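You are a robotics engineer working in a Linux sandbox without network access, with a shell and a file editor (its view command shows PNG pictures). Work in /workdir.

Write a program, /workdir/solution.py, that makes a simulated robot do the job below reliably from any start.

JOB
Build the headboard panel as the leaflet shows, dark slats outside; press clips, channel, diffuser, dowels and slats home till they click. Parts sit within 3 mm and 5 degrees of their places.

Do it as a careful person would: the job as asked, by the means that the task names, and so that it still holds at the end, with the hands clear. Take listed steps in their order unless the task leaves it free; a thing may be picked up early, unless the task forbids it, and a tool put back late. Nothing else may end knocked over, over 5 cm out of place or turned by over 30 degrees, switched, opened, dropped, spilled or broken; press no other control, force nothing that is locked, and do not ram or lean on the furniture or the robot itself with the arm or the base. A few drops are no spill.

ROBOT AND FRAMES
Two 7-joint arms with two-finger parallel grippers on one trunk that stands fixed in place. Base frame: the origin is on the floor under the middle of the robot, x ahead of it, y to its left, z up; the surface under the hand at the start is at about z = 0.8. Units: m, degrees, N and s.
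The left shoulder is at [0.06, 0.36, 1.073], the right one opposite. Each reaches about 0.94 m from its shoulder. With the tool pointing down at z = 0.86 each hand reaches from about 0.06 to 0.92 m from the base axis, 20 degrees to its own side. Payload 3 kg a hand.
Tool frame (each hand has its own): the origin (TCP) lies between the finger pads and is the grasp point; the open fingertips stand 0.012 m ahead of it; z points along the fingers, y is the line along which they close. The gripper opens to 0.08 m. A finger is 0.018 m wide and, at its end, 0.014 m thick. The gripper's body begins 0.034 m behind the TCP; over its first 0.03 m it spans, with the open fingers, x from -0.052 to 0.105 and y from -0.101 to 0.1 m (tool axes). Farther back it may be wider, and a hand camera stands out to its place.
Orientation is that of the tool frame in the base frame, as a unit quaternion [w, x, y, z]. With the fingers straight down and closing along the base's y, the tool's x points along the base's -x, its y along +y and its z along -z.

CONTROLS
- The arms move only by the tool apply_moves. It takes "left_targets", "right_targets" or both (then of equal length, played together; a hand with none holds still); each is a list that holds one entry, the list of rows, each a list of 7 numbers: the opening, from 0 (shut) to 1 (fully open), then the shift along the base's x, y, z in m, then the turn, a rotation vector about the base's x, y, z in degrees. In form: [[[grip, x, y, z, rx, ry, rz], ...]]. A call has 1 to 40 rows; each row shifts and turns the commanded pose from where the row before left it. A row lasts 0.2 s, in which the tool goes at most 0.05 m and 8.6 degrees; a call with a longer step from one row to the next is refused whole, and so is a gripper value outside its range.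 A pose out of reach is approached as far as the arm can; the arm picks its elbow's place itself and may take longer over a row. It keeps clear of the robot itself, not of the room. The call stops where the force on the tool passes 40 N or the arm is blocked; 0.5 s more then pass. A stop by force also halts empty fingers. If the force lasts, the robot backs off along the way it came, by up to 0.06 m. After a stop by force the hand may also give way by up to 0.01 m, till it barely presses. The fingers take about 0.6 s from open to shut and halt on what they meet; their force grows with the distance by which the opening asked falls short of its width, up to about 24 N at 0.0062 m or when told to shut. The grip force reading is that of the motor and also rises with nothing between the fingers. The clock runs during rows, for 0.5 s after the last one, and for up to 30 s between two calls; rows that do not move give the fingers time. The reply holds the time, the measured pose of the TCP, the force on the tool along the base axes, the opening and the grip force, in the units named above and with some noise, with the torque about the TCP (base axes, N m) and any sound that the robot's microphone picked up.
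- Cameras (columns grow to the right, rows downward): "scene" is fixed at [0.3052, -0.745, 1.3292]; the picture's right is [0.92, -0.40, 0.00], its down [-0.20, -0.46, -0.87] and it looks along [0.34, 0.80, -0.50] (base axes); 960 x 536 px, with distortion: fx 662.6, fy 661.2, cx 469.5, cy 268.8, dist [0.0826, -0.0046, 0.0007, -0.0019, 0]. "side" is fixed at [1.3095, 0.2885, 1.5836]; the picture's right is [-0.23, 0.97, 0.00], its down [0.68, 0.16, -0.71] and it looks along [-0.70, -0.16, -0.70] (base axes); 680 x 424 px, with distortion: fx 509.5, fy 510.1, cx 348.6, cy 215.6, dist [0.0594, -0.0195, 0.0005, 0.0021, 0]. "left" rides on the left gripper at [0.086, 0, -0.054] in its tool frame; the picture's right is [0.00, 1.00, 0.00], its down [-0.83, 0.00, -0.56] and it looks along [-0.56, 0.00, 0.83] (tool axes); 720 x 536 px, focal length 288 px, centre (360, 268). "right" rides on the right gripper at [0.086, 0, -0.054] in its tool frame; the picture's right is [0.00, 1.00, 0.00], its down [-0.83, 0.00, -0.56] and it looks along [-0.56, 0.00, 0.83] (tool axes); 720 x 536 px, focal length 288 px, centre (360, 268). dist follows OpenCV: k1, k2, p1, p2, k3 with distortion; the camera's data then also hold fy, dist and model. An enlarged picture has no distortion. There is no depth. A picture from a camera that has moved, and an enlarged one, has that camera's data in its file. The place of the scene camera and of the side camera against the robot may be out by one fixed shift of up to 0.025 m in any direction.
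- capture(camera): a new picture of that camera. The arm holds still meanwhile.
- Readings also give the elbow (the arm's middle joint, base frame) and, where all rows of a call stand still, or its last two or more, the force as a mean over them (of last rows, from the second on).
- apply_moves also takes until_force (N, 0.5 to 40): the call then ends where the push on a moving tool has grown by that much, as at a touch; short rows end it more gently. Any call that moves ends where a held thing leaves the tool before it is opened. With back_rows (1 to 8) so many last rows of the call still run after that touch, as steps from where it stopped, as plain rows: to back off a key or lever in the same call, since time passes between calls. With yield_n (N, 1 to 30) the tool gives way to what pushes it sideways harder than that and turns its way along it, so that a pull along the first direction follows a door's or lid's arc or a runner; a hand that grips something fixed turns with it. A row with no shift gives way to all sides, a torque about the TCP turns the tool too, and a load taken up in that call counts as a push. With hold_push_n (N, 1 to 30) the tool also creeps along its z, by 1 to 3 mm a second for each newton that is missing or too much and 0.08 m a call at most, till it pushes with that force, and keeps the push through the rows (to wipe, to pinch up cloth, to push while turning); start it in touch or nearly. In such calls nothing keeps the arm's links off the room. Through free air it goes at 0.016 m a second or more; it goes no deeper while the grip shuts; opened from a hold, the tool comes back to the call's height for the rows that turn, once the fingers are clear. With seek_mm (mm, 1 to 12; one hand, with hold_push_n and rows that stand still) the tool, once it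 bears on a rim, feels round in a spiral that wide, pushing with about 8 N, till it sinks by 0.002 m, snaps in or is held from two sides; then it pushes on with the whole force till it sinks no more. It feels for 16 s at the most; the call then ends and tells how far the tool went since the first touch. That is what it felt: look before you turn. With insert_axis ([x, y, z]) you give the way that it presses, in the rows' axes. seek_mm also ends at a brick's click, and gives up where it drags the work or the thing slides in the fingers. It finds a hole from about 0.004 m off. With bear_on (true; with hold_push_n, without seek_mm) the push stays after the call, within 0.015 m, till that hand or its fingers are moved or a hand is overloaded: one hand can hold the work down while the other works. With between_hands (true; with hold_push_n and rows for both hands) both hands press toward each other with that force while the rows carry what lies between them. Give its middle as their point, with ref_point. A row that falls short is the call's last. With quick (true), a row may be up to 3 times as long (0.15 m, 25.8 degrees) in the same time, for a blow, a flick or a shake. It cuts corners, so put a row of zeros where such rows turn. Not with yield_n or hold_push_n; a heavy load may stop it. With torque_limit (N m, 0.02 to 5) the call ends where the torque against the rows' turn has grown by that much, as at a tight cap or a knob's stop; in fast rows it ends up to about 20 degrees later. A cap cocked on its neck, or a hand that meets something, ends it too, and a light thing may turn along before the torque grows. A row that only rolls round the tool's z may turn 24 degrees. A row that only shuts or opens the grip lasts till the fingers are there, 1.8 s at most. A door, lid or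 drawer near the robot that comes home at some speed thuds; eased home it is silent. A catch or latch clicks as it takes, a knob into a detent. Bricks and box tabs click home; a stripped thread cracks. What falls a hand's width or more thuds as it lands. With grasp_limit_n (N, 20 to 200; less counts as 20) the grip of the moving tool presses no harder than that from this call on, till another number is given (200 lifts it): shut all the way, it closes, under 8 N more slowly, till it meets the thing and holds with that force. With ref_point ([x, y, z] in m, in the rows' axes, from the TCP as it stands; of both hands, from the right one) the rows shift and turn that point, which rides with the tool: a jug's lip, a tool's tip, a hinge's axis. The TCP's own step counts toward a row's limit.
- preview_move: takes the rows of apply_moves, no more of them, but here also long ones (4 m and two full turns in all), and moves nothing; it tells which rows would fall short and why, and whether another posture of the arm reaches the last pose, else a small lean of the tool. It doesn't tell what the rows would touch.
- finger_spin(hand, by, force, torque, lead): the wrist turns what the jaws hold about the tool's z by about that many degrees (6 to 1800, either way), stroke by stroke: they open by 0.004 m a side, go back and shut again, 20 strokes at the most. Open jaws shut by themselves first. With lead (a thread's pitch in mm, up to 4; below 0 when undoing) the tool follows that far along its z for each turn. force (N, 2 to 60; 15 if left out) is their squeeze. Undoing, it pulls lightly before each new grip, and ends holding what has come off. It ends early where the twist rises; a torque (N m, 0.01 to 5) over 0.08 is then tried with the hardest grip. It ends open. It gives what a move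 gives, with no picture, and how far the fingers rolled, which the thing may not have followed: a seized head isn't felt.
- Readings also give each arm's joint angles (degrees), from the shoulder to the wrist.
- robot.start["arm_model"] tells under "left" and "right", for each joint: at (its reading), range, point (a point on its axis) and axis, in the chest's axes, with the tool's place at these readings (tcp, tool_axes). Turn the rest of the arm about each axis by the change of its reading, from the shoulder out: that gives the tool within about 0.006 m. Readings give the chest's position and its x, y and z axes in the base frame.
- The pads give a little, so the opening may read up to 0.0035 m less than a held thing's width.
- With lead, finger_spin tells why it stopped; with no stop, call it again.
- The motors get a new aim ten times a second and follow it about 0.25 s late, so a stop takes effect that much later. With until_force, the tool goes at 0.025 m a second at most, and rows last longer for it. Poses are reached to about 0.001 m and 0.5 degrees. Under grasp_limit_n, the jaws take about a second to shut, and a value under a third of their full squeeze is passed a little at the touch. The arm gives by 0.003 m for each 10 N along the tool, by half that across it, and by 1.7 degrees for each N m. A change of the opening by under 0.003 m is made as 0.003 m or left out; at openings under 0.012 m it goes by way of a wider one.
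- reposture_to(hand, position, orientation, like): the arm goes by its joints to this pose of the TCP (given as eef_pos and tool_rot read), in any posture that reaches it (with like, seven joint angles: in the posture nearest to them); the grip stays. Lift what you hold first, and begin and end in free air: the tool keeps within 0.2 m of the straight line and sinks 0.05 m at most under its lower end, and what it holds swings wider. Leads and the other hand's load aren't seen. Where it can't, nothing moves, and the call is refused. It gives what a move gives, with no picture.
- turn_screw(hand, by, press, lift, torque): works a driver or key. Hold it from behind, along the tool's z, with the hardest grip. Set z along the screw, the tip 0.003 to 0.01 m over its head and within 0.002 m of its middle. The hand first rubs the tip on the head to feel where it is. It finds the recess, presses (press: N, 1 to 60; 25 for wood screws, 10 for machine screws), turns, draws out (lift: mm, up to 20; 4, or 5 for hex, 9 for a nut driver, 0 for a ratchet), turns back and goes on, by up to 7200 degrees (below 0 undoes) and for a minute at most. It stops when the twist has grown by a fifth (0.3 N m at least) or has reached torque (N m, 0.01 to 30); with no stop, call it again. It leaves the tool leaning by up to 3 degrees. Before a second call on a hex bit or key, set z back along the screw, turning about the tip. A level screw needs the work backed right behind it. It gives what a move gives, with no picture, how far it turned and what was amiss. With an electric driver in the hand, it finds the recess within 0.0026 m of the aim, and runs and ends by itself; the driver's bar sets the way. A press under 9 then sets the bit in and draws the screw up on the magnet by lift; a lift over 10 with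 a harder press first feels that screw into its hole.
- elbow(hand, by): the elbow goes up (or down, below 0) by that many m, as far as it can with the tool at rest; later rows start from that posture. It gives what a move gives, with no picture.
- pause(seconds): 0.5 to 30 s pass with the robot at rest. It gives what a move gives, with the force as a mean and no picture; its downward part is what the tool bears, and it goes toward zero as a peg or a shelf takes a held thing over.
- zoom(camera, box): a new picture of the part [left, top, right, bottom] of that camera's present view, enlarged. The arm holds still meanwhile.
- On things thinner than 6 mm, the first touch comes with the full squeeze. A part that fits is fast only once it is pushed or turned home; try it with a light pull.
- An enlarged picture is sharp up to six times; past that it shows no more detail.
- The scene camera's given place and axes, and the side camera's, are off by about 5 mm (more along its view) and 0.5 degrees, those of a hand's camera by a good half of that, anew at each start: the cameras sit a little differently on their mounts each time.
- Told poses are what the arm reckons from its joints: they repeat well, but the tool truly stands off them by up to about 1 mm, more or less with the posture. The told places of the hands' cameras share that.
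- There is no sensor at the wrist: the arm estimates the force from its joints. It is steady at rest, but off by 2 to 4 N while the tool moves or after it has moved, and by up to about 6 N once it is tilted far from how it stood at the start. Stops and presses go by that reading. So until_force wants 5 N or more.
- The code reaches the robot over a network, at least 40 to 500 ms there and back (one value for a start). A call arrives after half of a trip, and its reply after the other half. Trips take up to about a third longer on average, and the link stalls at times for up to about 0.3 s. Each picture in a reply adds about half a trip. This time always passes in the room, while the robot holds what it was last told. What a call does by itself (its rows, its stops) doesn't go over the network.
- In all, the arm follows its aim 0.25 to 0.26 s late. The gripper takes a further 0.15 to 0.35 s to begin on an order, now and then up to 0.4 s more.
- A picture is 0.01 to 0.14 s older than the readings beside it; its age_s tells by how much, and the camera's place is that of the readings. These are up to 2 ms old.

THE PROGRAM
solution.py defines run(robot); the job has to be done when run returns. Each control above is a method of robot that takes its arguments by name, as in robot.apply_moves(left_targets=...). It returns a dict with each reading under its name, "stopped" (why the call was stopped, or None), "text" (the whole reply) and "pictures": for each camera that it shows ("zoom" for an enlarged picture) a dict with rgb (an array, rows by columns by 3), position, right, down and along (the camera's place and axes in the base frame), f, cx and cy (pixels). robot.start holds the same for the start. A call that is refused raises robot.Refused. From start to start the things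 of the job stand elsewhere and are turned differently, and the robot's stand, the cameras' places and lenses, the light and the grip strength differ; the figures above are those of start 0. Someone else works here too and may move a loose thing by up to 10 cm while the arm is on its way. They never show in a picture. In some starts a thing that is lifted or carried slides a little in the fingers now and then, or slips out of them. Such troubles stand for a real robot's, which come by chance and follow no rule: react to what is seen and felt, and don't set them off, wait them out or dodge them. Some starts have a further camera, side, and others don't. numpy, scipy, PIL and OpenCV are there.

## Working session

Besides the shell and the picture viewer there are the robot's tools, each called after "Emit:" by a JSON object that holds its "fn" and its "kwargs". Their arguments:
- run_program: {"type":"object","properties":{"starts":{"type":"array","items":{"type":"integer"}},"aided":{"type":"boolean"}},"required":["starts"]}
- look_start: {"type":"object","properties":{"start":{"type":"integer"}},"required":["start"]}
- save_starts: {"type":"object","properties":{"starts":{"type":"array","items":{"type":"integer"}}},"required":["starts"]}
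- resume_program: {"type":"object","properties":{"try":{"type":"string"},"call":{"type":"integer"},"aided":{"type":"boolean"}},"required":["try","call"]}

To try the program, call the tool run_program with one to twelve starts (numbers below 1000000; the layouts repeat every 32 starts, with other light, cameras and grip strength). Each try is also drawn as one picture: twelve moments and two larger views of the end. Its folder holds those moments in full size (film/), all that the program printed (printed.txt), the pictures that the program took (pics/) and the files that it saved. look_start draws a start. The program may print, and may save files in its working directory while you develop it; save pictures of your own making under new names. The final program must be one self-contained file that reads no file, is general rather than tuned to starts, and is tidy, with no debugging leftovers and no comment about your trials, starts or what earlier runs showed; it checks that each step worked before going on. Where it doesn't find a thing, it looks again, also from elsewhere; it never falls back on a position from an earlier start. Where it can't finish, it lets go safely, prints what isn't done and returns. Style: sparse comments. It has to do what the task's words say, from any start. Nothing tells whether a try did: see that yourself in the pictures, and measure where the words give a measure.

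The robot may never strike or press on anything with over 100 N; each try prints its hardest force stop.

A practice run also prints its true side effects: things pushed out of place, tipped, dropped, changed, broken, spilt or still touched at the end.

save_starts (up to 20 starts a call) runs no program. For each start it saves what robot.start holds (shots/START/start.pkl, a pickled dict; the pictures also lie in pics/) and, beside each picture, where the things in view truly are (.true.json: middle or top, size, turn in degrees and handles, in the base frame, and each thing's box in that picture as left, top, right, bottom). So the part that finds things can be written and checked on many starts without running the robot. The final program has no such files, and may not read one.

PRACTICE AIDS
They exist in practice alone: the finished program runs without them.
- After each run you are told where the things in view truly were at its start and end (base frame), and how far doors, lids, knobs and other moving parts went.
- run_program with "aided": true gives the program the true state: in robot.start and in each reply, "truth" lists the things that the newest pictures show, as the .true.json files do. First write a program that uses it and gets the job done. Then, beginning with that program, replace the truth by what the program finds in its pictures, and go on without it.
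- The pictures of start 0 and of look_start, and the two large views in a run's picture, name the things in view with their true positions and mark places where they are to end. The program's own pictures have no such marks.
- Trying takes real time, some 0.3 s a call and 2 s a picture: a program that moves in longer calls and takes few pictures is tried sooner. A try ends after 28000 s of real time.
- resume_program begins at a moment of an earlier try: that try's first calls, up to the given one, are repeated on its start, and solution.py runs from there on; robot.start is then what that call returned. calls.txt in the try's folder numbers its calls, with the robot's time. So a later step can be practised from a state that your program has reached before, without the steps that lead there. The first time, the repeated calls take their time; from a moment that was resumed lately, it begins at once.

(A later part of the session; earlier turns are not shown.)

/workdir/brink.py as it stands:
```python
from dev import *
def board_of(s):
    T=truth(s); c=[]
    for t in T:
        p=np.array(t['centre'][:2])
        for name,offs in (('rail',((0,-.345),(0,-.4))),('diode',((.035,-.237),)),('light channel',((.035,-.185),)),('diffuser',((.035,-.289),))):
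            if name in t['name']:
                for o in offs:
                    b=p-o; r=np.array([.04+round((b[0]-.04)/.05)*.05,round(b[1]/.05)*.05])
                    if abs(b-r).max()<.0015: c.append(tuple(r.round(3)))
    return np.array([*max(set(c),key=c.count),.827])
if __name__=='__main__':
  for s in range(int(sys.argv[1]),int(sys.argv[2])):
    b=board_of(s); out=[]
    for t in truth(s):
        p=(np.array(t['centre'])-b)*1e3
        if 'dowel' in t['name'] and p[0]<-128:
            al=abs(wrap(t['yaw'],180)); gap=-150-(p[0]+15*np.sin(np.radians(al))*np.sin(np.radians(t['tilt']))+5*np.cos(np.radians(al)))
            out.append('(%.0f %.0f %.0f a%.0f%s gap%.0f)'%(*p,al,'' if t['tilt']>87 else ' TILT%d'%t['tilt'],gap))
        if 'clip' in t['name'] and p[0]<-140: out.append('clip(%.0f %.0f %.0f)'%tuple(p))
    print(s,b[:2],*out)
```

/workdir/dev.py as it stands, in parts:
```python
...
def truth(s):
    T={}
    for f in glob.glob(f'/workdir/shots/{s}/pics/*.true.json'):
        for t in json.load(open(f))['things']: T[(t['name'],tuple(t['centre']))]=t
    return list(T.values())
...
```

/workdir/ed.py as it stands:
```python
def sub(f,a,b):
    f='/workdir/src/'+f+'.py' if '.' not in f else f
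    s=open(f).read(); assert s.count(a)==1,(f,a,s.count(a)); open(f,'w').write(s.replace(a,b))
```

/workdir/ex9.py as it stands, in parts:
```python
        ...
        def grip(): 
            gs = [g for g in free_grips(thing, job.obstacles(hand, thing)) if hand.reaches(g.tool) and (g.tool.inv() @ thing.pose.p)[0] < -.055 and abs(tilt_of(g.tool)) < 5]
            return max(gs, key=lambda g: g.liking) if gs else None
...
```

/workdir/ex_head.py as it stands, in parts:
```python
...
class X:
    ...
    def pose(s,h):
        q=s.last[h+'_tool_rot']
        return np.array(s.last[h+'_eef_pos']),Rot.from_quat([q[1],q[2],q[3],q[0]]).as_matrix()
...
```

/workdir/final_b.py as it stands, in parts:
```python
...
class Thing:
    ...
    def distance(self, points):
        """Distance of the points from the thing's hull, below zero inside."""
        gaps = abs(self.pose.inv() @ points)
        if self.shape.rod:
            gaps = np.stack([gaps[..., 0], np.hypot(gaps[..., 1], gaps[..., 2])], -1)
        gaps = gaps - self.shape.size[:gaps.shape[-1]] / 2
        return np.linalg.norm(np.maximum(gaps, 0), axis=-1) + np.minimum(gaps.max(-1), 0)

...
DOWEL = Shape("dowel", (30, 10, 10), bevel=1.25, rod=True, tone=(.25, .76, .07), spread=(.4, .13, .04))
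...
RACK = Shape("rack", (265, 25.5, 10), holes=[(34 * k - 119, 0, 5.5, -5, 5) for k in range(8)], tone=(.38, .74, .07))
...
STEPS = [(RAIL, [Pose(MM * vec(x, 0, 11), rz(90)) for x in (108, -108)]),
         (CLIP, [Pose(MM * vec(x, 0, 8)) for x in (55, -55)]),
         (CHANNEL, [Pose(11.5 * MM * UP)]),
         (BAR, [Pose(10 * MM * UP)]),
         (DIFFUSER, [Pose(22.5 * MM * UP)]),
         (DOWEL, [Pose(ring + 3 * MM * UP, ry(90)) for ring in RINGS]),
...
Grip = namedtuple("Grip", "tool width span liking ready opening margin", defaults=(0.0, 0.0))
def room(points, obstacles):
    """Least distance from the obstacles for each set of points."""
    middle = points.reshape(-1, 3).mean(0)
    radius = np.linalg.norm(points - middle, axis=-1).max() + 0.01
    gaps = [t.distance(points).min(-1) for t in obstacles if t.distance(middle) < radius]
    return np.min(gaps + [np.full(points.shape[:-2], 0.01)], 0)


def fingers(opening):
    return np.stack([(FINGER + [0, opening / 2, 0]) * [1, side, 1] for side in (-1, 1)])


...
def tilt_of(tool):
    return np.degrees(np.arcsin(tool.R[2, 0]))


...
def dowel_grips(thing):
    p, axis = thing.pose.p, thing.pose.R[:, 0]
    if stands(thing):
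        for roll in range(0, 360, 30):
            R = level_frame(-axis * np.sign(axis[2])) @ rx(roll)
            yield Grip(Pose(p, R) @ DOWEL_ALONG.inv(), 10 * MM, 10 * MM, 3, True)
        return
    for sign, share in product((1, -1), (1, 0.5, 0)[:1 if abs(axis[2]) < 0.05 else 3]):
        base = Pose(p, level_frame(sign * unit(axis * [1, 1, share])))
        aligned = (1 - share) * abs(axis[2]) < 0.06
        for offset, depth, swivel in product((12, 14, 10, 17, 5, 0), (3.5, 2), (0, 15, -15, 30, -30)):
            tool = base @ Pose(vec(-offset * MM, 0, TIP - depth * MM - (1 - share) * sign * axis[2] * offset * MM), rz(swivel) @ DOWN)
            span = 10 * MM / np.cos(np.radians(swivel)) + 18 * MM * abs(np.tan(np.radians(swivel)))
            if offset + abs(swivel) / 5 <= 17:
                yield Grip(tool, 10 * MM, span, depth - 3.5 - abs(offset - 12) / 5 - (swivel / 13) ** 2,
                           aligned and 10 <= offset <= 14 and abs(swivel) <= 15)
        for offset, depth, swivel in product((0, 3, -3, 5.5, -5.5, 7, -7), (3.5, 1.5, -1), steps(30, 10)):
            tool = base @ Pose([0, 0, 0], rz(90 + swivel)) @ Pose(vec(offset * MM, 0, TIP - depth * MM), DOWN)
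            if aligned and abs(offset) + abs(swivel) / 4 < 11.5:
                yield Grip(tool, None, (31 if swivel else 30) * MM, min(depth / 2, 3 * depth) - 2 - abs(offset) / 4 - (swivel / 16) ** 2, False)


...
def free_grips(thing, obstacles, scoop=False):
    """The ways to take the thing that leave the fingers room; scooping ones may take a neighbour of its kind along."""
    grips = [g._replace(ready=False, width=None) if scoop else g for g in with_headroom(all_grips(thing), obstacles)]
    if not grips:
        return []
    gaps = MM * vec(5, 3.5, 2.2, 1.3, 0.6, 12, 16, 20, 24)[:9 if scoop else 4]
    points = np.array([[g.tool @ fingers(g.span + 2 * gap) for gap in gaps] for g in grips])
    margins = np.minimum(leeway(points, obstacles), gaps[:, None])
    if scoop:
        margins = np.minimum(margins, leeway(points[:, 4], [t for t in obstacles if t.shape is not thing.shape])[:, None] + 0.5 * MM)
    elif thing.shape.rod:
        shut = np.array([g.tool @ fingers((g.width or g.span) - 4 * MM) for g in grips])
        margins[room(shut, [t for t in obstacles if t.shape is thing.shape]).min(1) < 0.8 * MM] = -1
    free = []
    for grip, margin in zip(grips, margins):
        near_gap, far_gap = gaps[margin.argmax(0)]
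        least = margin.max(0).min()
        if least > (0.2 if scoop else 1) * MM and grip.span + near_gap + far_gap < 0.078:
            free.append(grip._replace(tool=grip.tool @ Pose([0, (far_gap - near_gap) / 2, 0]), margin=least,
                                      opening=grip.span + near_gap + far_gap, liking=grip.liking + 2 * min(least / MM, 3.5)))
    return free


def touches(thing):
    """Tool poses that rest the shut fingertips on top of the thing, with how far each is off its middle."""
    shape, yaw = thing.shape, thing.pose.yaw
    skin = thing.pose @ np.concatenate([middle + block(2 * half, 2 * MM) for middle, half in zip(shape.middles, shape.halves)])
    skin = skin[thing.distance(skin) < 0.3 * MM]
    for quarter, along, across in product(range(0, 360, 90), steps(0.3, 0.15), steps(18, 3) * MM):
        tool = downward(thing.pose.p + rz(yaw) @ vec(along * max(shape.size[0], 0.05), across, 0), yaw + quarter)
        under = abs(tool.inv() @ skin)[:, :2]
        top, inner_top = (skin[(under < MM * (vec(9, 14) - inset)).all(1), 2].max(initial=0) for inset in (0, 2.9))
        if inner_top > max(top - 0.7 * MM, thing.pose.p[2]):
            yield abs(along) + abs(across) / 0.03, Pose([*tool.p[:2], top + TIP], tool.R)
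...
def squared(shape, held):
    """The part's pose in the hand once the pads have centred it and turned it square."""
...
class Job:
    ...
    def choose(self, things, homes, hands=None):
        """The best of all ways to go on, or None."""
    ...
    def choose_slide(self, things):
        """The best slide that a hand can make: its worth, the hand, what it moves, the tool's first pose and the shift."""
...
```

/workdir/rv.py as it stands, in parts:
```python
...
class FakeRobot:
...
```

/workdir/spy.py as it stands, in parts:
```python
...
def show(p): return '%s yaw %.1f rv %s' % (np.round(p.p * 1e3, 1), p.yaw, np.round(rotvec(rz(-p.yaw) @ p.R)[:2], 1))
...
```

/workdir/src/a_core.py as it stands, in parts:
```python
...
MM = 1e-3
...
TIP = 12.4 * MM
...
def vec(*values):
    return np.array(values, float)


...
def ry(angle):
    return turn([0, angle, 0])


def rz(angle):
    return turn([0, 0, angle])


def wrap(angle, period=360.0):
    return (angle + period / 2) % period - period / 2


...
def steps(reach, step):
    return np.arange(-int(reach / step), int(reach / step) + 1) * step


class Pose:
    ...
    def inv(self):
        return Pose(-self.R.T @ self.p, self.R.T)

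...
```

View /workdir/m.png

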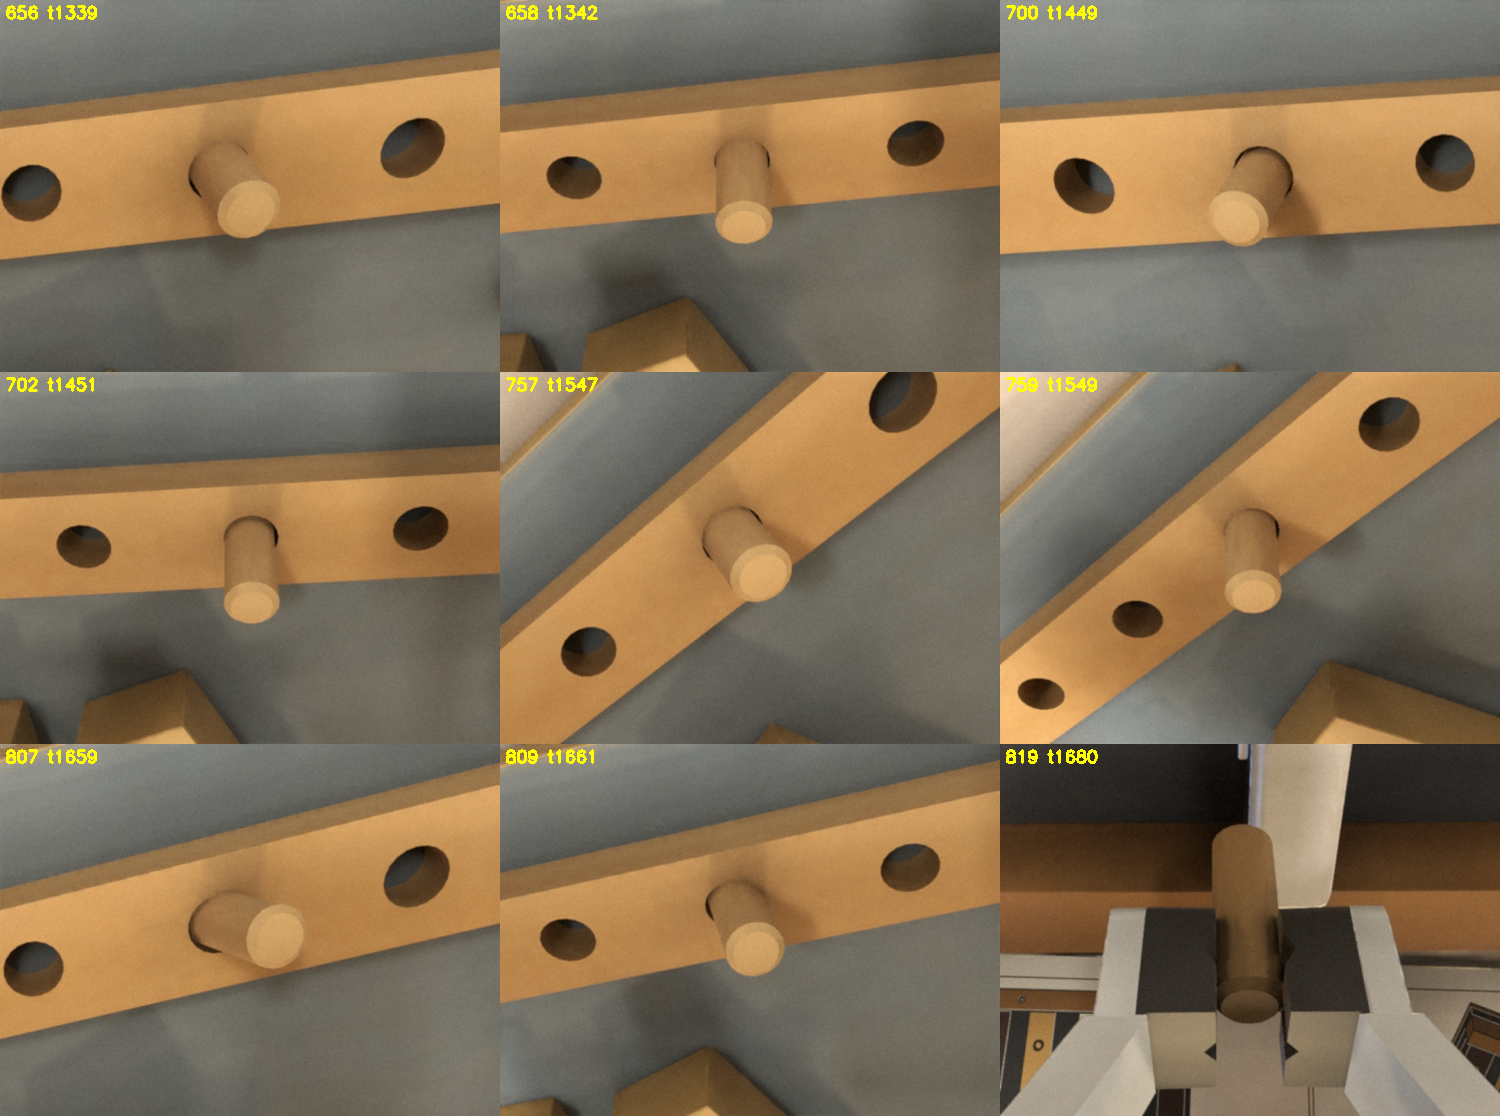

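```bash
cd /workdir; cat > t.py <<'EOF'
from ed import sub
sub('g_plan', "product((12, 14, 10, 17, 5, 0), (3.5, 2), (0, 15, -15, 30, -30))", "product((12, 14, 10, 16.5, 18.5, 5, 0), (3.5, 2), steps(15, 7.5))")
sub('g_plan', """            if offset + abs(swivel) / 5 <= 17:
                yield Grip(tool, 10 * MM, span, depth - 3.5 - abs(offset - 12) / 5 - (swivel / 13) ** 2,
                           aligned and 10 <= offset <= 14 and abs(swivel) <= 15)
""", """            if offset + abs(swivel) / 4 <= 18.5:
                yield Grip(tool, 10 * MM, span, depth - 3.5 - ((offset - 12) / 5) ** 2 * (1 if offset > 12 else 0.4) - (swivel / 12) ** 2,
                           aligned and 10 <= offset <= 14)
""")
sub('g_plan', "(3.5, 1.5, -1), steps(30, 10))", "(3.5, 1.5, -1), steps(8, 4))")
sub('g_plan', """            if aligned and abs(offset) + abs(swivel) / 4 < 11.5:
                yield Grip(tool, None, (31 if swivel else 30) * MM, min(depth / 2, 3 * depth) - 2 - abs(offset) / 4 - (swivel / 16) ** 2, False)
""", """            if aligned and abs(offset) + abs(swivel) / 3 < 8.5:
                yield Grip(tool, None, (30 + abs(swivel) / 10) * MM, min(depth / 2, 3 * depth) - 2 - abs(offset) / 4 - (swivel / 8) ** 2, False)
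""")
sub('g_plan', """    elif thing.shape.rod:
        shut = np.array([g.tool @ fingers((g.width or g.span) - 4 * MM) for g in grips])
        margins[room(shut, [t for t in obstacles if t.shape is thing.shape]).min(1) < 0.8 * MM] = -1
""", "")
sub('g_plan', """liking=grip.liking + 2 * min(least / MM, 3.5)))
    return free
""", """liking=grip.liking + 2 * min(least / MM, 3.5)))
    return gentle(thing, free, obstacles) if free and thing.shape.rod and not scoop else free


def gentle(dowel, grips, obstacles):
    \"\"\"The grips that shut without swinging the dowel into anything or setting another one rolling.\"\"\"
    core = np.outer(steps(0.5, 0.125), DOWEL.size * [1, 0, 0])
    swung = np.array([g.tool @ squared(DOWEL, g.tool.inv() @ dowel.pose) @ core for g in grips])
    shut = np.array([g.tool @ fingers((g.width or g.span) - 4 * MM) for g in grips])
    fine = room(shut, [t for t in obstacles if t.shape.rod]).min(1) > 0.8 * MM
    for t in obstacles:
        fine &= t.distance(swung).min(1) > min(t.distance(dowel.pose @ core).min() - 0.5 * MM, 6.5 * MM)
    return list(compress(grips, fine))
""")
EOF
python3 t.py; cat > tb.py <<'EOF'
from rv import *
from brink import board_of
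import time
def scene(s):
    b=board_of(s); job=Job(FakeRobot()); job.board=Pose(b)
    for h in job.hands: h.board=job.board
    job.placed=[Thing(sh,h) for sh,hs in STEPS[:5] for h in hs]
    job.loose=[Thing(RACK,job.board@Pose(MM*vec(-115,280,-13),rz(90)))]
    for t in truth(s):
        if 'dowel' in t['name']:
            R=rz(t['yaw']+90); 
            if R[0,0]<0: R=rz(180)@R
            job.loose.append(Thing(DOWEL,Pose(t['centre'],R@ry(t['tilt']-90))))
    return job
def descr(job,plan):
    s,h,t,g,d=plan; q=t.pose.inv()@g.tool; sw=wrap(g.tool.yaw-t.pose.yaw,180)
    kind='len' if abs(sw)>45 else 'crs'
    return '%s %s %s off %.1f/%.1f sw %.0f depth %.1f margin %.1f tilt %.0f score %.1f%s'%(h.name[0],kind,'direct' if d else 'move',q.p[0]/MM,q.p[1]/MM,wrap(sw,90),(TIP-q.p[2])/MM,g.margin/MM,tilt_of(g.tool),s,' SCOOP' if g.width is None and (kind=='crs' or g.opening>.042) else '')
if __name__=='__main__':
  for s in map(int,sys.argv[1:]):
    job=scene(s); homes=STEPS[5][1]
    todo=[t for t in job.loose if t.shape.rod and (job.board.inv()@t.pose.p)[0]<-.135]
    print('==',s)
    while todo:
        plan=job.choose(todo,homes)
        if plan is None:
            for t in todo:
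                w,h,m,tool,shift=job.choose_slide([t]); print('  NONE',show(job.board.inv()@t.pose),'slide',round(w,2),h and shift/MM)
            break
        t=plan[2]; todo.remove(t); job.loose.remove(t)
        p=job.board.inv()@t.pose
        if p.p[0]<-.146: print('  ',np.round(p.p/MM),'a%.0f'%(90-abs(wrap(p.yaw,180))),descr(job,plan))
EOF
time python3 tb.py $(seq 0 23)
```

```text
== 0
   [-158.  190.  -16.] a37 l crs direct off -14.0/-0.0 sw 0 depth 3.5 margin 3.7 tilt 27 score 11.6
   [-164.  -34.  -22.] a16 r len move off -0.5/-7.3 sw -4 depth 2.4 margin 3.6 tilt -8 score 3.5
== 1
   [-148.  148.  -13.] a74 r crs direct off -12.0/-0.0 sw 0 depth 3.5 margin 4.0 tilt 0 score 11.2
   [-168.  320.  -22.] a35 l crs direct off -14.0/-0.7 sw 0 depth 3.5 margin 2.3 tilt 0 score 9.1
== 2
   [-147.  327.  -13.] a85 l crs direct off -12.0/-0.7 sw 0 depth 3.5 margin 3.4 tilt 0 score 11.7
   [-172.  116.  -22.] a1 l len move off 0.0/0.0 sw 0 depth 3.5 margin 4.0 tilt 0 score 5.9
   [-162.  364.  -22.] a12 l len move off -0.4/-5.5 sw -4 depth 3.5 margin 3.7 tilt 0 score 5.1
== 3
   [-167.  370.  -22.] a50 l crs direct off -12.0/0.0 sw -0 depth 3.5 margin 3.7 tilt 0 score 11.8
   [-165.  191.  -22.] a37 l crs move off -14.7/1.4 sw 0 depth 2.4 margin 2.1 tilt 8 score 1.6
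== 4
   [-169.  392.  -22.] a40 l crs direct off -12.0/0.8 sw 0 depth 3.5 margin 3.5 tilt 0 score 11.8
   [-160.  196.  -17.] a30 l crs direct off 11.9/0.7 sw 8 depth 2.0 margin 2.5 tilt 22 score 7.5
   [-162.  332.  -22.] a7 l len move off -0.2/-3.0 sw -4 depth 3.5 margin 4.0 tilt 0 score 5.7
  NONE [-165.  -16.  -22.] yaw -55.0 rv [0. 0.] slide -0.22 [-2.18 24.9   0.  ]
== 5
   [-172.  -82.  -22.] a64 r crs direct off -14.0/0.0 sw -15 depth 3.5 margin 4.0 tilt 0 score 10.2
   [-161.  298.  -22.] a11 l len move off -1.1/5.4 sw 4 depth 3.5 margin 3.5 tilt 0 score 5.1
== 6
   [-165.  333.  -22.] a5 l len move off 0.0/0.0 sw -4 depth 3.5 margin 4.0 tilt 0 score 6.5
   [-151.  443.  -22.] a63 l len move off 0.0/0.0 sw 0 depth 3.5 margin 4.0 tilt 0 score 6.4
== 7
   [-155.  -21.  -15.] a24 l crs move off -23.6/-0.0 sw 0 depth 6.4 margin 4.3 tilt 0 score 5.9
== 8
   [-170.  232.  -22.] a65 l crs direct off -14.0/0.0 sw 0 depth 3.5 margin 3.6 tilt -1 score 11.7
   [-158.   65.  -22.] a11 l len move off -1.8/-7.1 sw -8 depth 2.4 margin 2.9 tilt -8 score 1.7
   [-174.  271.  -22.] a65 l crs move off -12.0/-2.0 sw 0 depth 3.5 margin 3.6 tilt -1 score 6.9 SCOOP
   [-166.  257.  -22.] a61 l crs direct off -12.0/0.0 sw 0 depth 3.5 margin 4.0 tilt 0 score 11.9
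== 9
   [-171.  382.  -22.] a79 l crs direct off -12.0/0.0 sw 0 depth 3.5 margin 4.0 tilt 0 score 11.9
   [-173.  -28.  -22.] a63 r crs move off -13.8/-0.0 sw -0 depth 2.4 margin 3.6 tilt -9 score 5.3
   [-160.  241.  -22.] a6 l len move off -0.4/5.5 sw 4 depth 3.5 margin 4.0 tilt 0 score 5.1
== 10
   [-169.  333.  -22.] a39 l crs direct off -14.0/0.7 sw -0 depth 3.5 margin 3.5 tilt 0 score 11.6
   [-146.   26.  -13.] a73 l crs direct off -12.0/0.0 sw -8 depth 3.5 margin 4.0 tilt 0 score 11.6
   [-161. -151.  -18.] a44 r crs move off -17.8/0.0 sw 0 depth 4.3 margin 3.8 tilt 0 score 6.6
== 11
   [-148.  426.  -13.] a46 l crs direct off -12.0/0.0 sw 0 depth 3.5 margin 4.0 tilt 0 score 11.8
   [-177.  176.  -22.] a24 r crs direct off -12.0/0.0 sw 15 depth 3.5 margin 4.0 tilt 0 score 9.1
  NONE [-138.  190.  -13.] yaw 65.0 rv [0. 0.] slide 1.8 [-24.9   -2.18   0.  ]
== 12
   [-162.  399.  -22.] a7 l len move off -0.2/3.0 sw 4 depth 3.5 margin 4.0 tilt 0 score 5.7
   [-172.   37.  -22.] a54 l crs move off -13.8/0.0 sw 0 depth 2.4 margin 4.4 tilt -7 score 5.2
== 13
   [-175.  204.  -22.] a49 r crs direct off -12.0/0.0 sw -8 depth 3.5 margin 4.0 tilt 0 score 10.2
   [-170.  408.  -22.] a32 l crs direct off -14.0/0.7 sw 0 depth 3.5 margin 3.4 tilt 0 score 11.3
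   [-170.  295.  -22.] a10 l len move off 0.0/0.0 sw 0 depth 3.5 margin 4.0 tilt 0 score 6.7
  NONE [-141.  165.  -13.] yaw 58.0 rv [0. 0.] slide 2.02 [-22.07 -11.74   0.  ]
== 14
   [-156.  436.  -22.] a72 l crs direct off -14.0/0.7 sw 0 depth 3.5 margin 3.5 tilt 0 score 11.8
   [-160.   95.  -22.] a2 l len move off -0.4/-5.5 sw -4 depth 3.5 margin 4.0 tilt 0 score 4.2
== 15
   [-168.  365.  -22.] a32 l crs direct off -14.0/-1.4 sw 0 depth 3.5 margin 2.2 tilt 0 score 8.9
   [-147.  367.  -13.] a24 l crs direct off -14.0/1.4 sw 0 depth 3.5 margin 1.7 tilt 0 score 8.0
   [-163.  141.  -22.] a8 l len move off 0.0/5.5 sw 0 depth 3.5 margin 4.0 tilt 0 score 5.3
== 16
   [-167.  324.  -22.] a76 l crs direct off -12.0/0.0 sw 0 depth 3.5 margin 4.0 tilt 0 score 11.9
   [-161.   93.  -22.] a1 l len move off 0.0/3.0 sw 0 depth 3.5 margin 4.0 tilt 0 score 5.1
  NONE [-163.   13.  -22.] yaw 55.0 rv [0. 0.] slide 0.76 [ -2.18 -24.9    0.  ]
== 17
   [-173.  221.  -22.] a58 l crs move off -18.5/-0.0 sw 0 depth 3.5 margin 4.0 tilt 0 score 5.1
   [-170.  206.  -22.] a52 r crs direct off -12.0/0.0 sw 0 depth 3.5 margin 4.0 tilt 0 score 10.3
   [-163.  276.  -22.] a35 l crs move off -18.5/-1.9 sw 0 depth 3.5 margin 1.3 tilt 0 score 0.6
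== 18
   [-148.  364.  -13.] a32 l crs direct off -14.0/0.0 sw 0 depth 3.5 margin 3.5 tilt 0 score 11.6
   [-173.  340.  -22.] a10 l crs direct off -12.0/1.4 sw 0 depth 3.5 margin 2.2 tilt 0 score 9.0
   [-162.  419.  -18.] a49 l crs direct off 13.8/0.7 sw 16 depth 2.0 margin 3.4 tilt 19 score 7.9
== 19
   [-155.  305.  -15.] a12 l crs direct off -12.0/0.0 sw 0 depth 3.5 margin 4.1 tilt 33 score 11.6
  NONE [-137.  228.  -13.] yaw 67.0 rv [0. 0.] slide 1.98 [-31.95 -24.07   0.  ]
== 20
   [-164.  200.  -22.] a1 l len move off 0.7/-0.1 sw -4 depth 3.5 margin 3.3 tilt 0 score 5.2
  NONE [-162.  288.  -22.] yaw -64.0 rv [0. 0.] slide 1.07 [-6.58 13.48  0.  ]
== 21
   [-152.  442.  -22.] a42 l len move off 0.0/0.0 sw 0 depth 3.5 margin 4.0 tilt 0 score 6.5
   [-164.   41.  -22.] a25 l len move off -2.4/7.0 sw 8 depth 2.4 margin 1.5 tilt -8 score -1.3
== 22
   [-154.  -20.  -15.] a28 r crs move off 14.1/-5.6 sw -15 depth 0.1 margin 2.2 tilt 20 score -2.2 SCOOP
== 23
   [-165.  155.  -22.] a43 l crs move off -14.9/1.6 sw 8 depth 2.4 margin 2.2 tilt 8 score 1.3
real	3m2.345s
user	2m57.644s
sys	0m4.393s
```

```bash
cd /workdir; ls; wc -l src/*.py
```

```text
__pycache__
brink.py
build.sh
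cal1.py
cal2.py
cal3.py
cal4.py
cal5.py
calib_0.pkl
calib_2.pkl
crop.py
dev.py
dims.py
dims2.py
drops.py
dry.py
ed.py
ev.py
ex1.py
ex10.py
ex2.py
ex3.py
ex4.py
ex5.py
ex6.py
ex7.py
ex8.py
ex9.py
ex_head.py
ex_util.py
final_a.py
final_b.py
flips.py
kin.py
lay.py
lg.sh
lib.py
m.png
m2.png
montage.py
pc.py
pics
pl.py
pm.py
resume.txt
runs
rv.py
shots
slides.py
sol_020.py
sol_021.py
sol_022.py
sol_024.py
sol_031.py
solution.py
spy.py
src
src_024
src_031
src_033
st.py
start0
sv.py
t.py
t2.py
tb.py
tboard.py
tcol.py
tf.py
theld.py
tins.py
tins2.py
tins3.py
tmem.py
treg.py
tsurvey.py
tup.py
undef.py
v1.py
v2.py
   174 src/a_core.py
   228 src/b_fit.py
   186 src/c_hand.py
   115 src/d_board.py
   294 src/e_find.py
    26 src/f_job.py
   248 src/g_plan.py
   674 src/h_job.py
  1945 total
```

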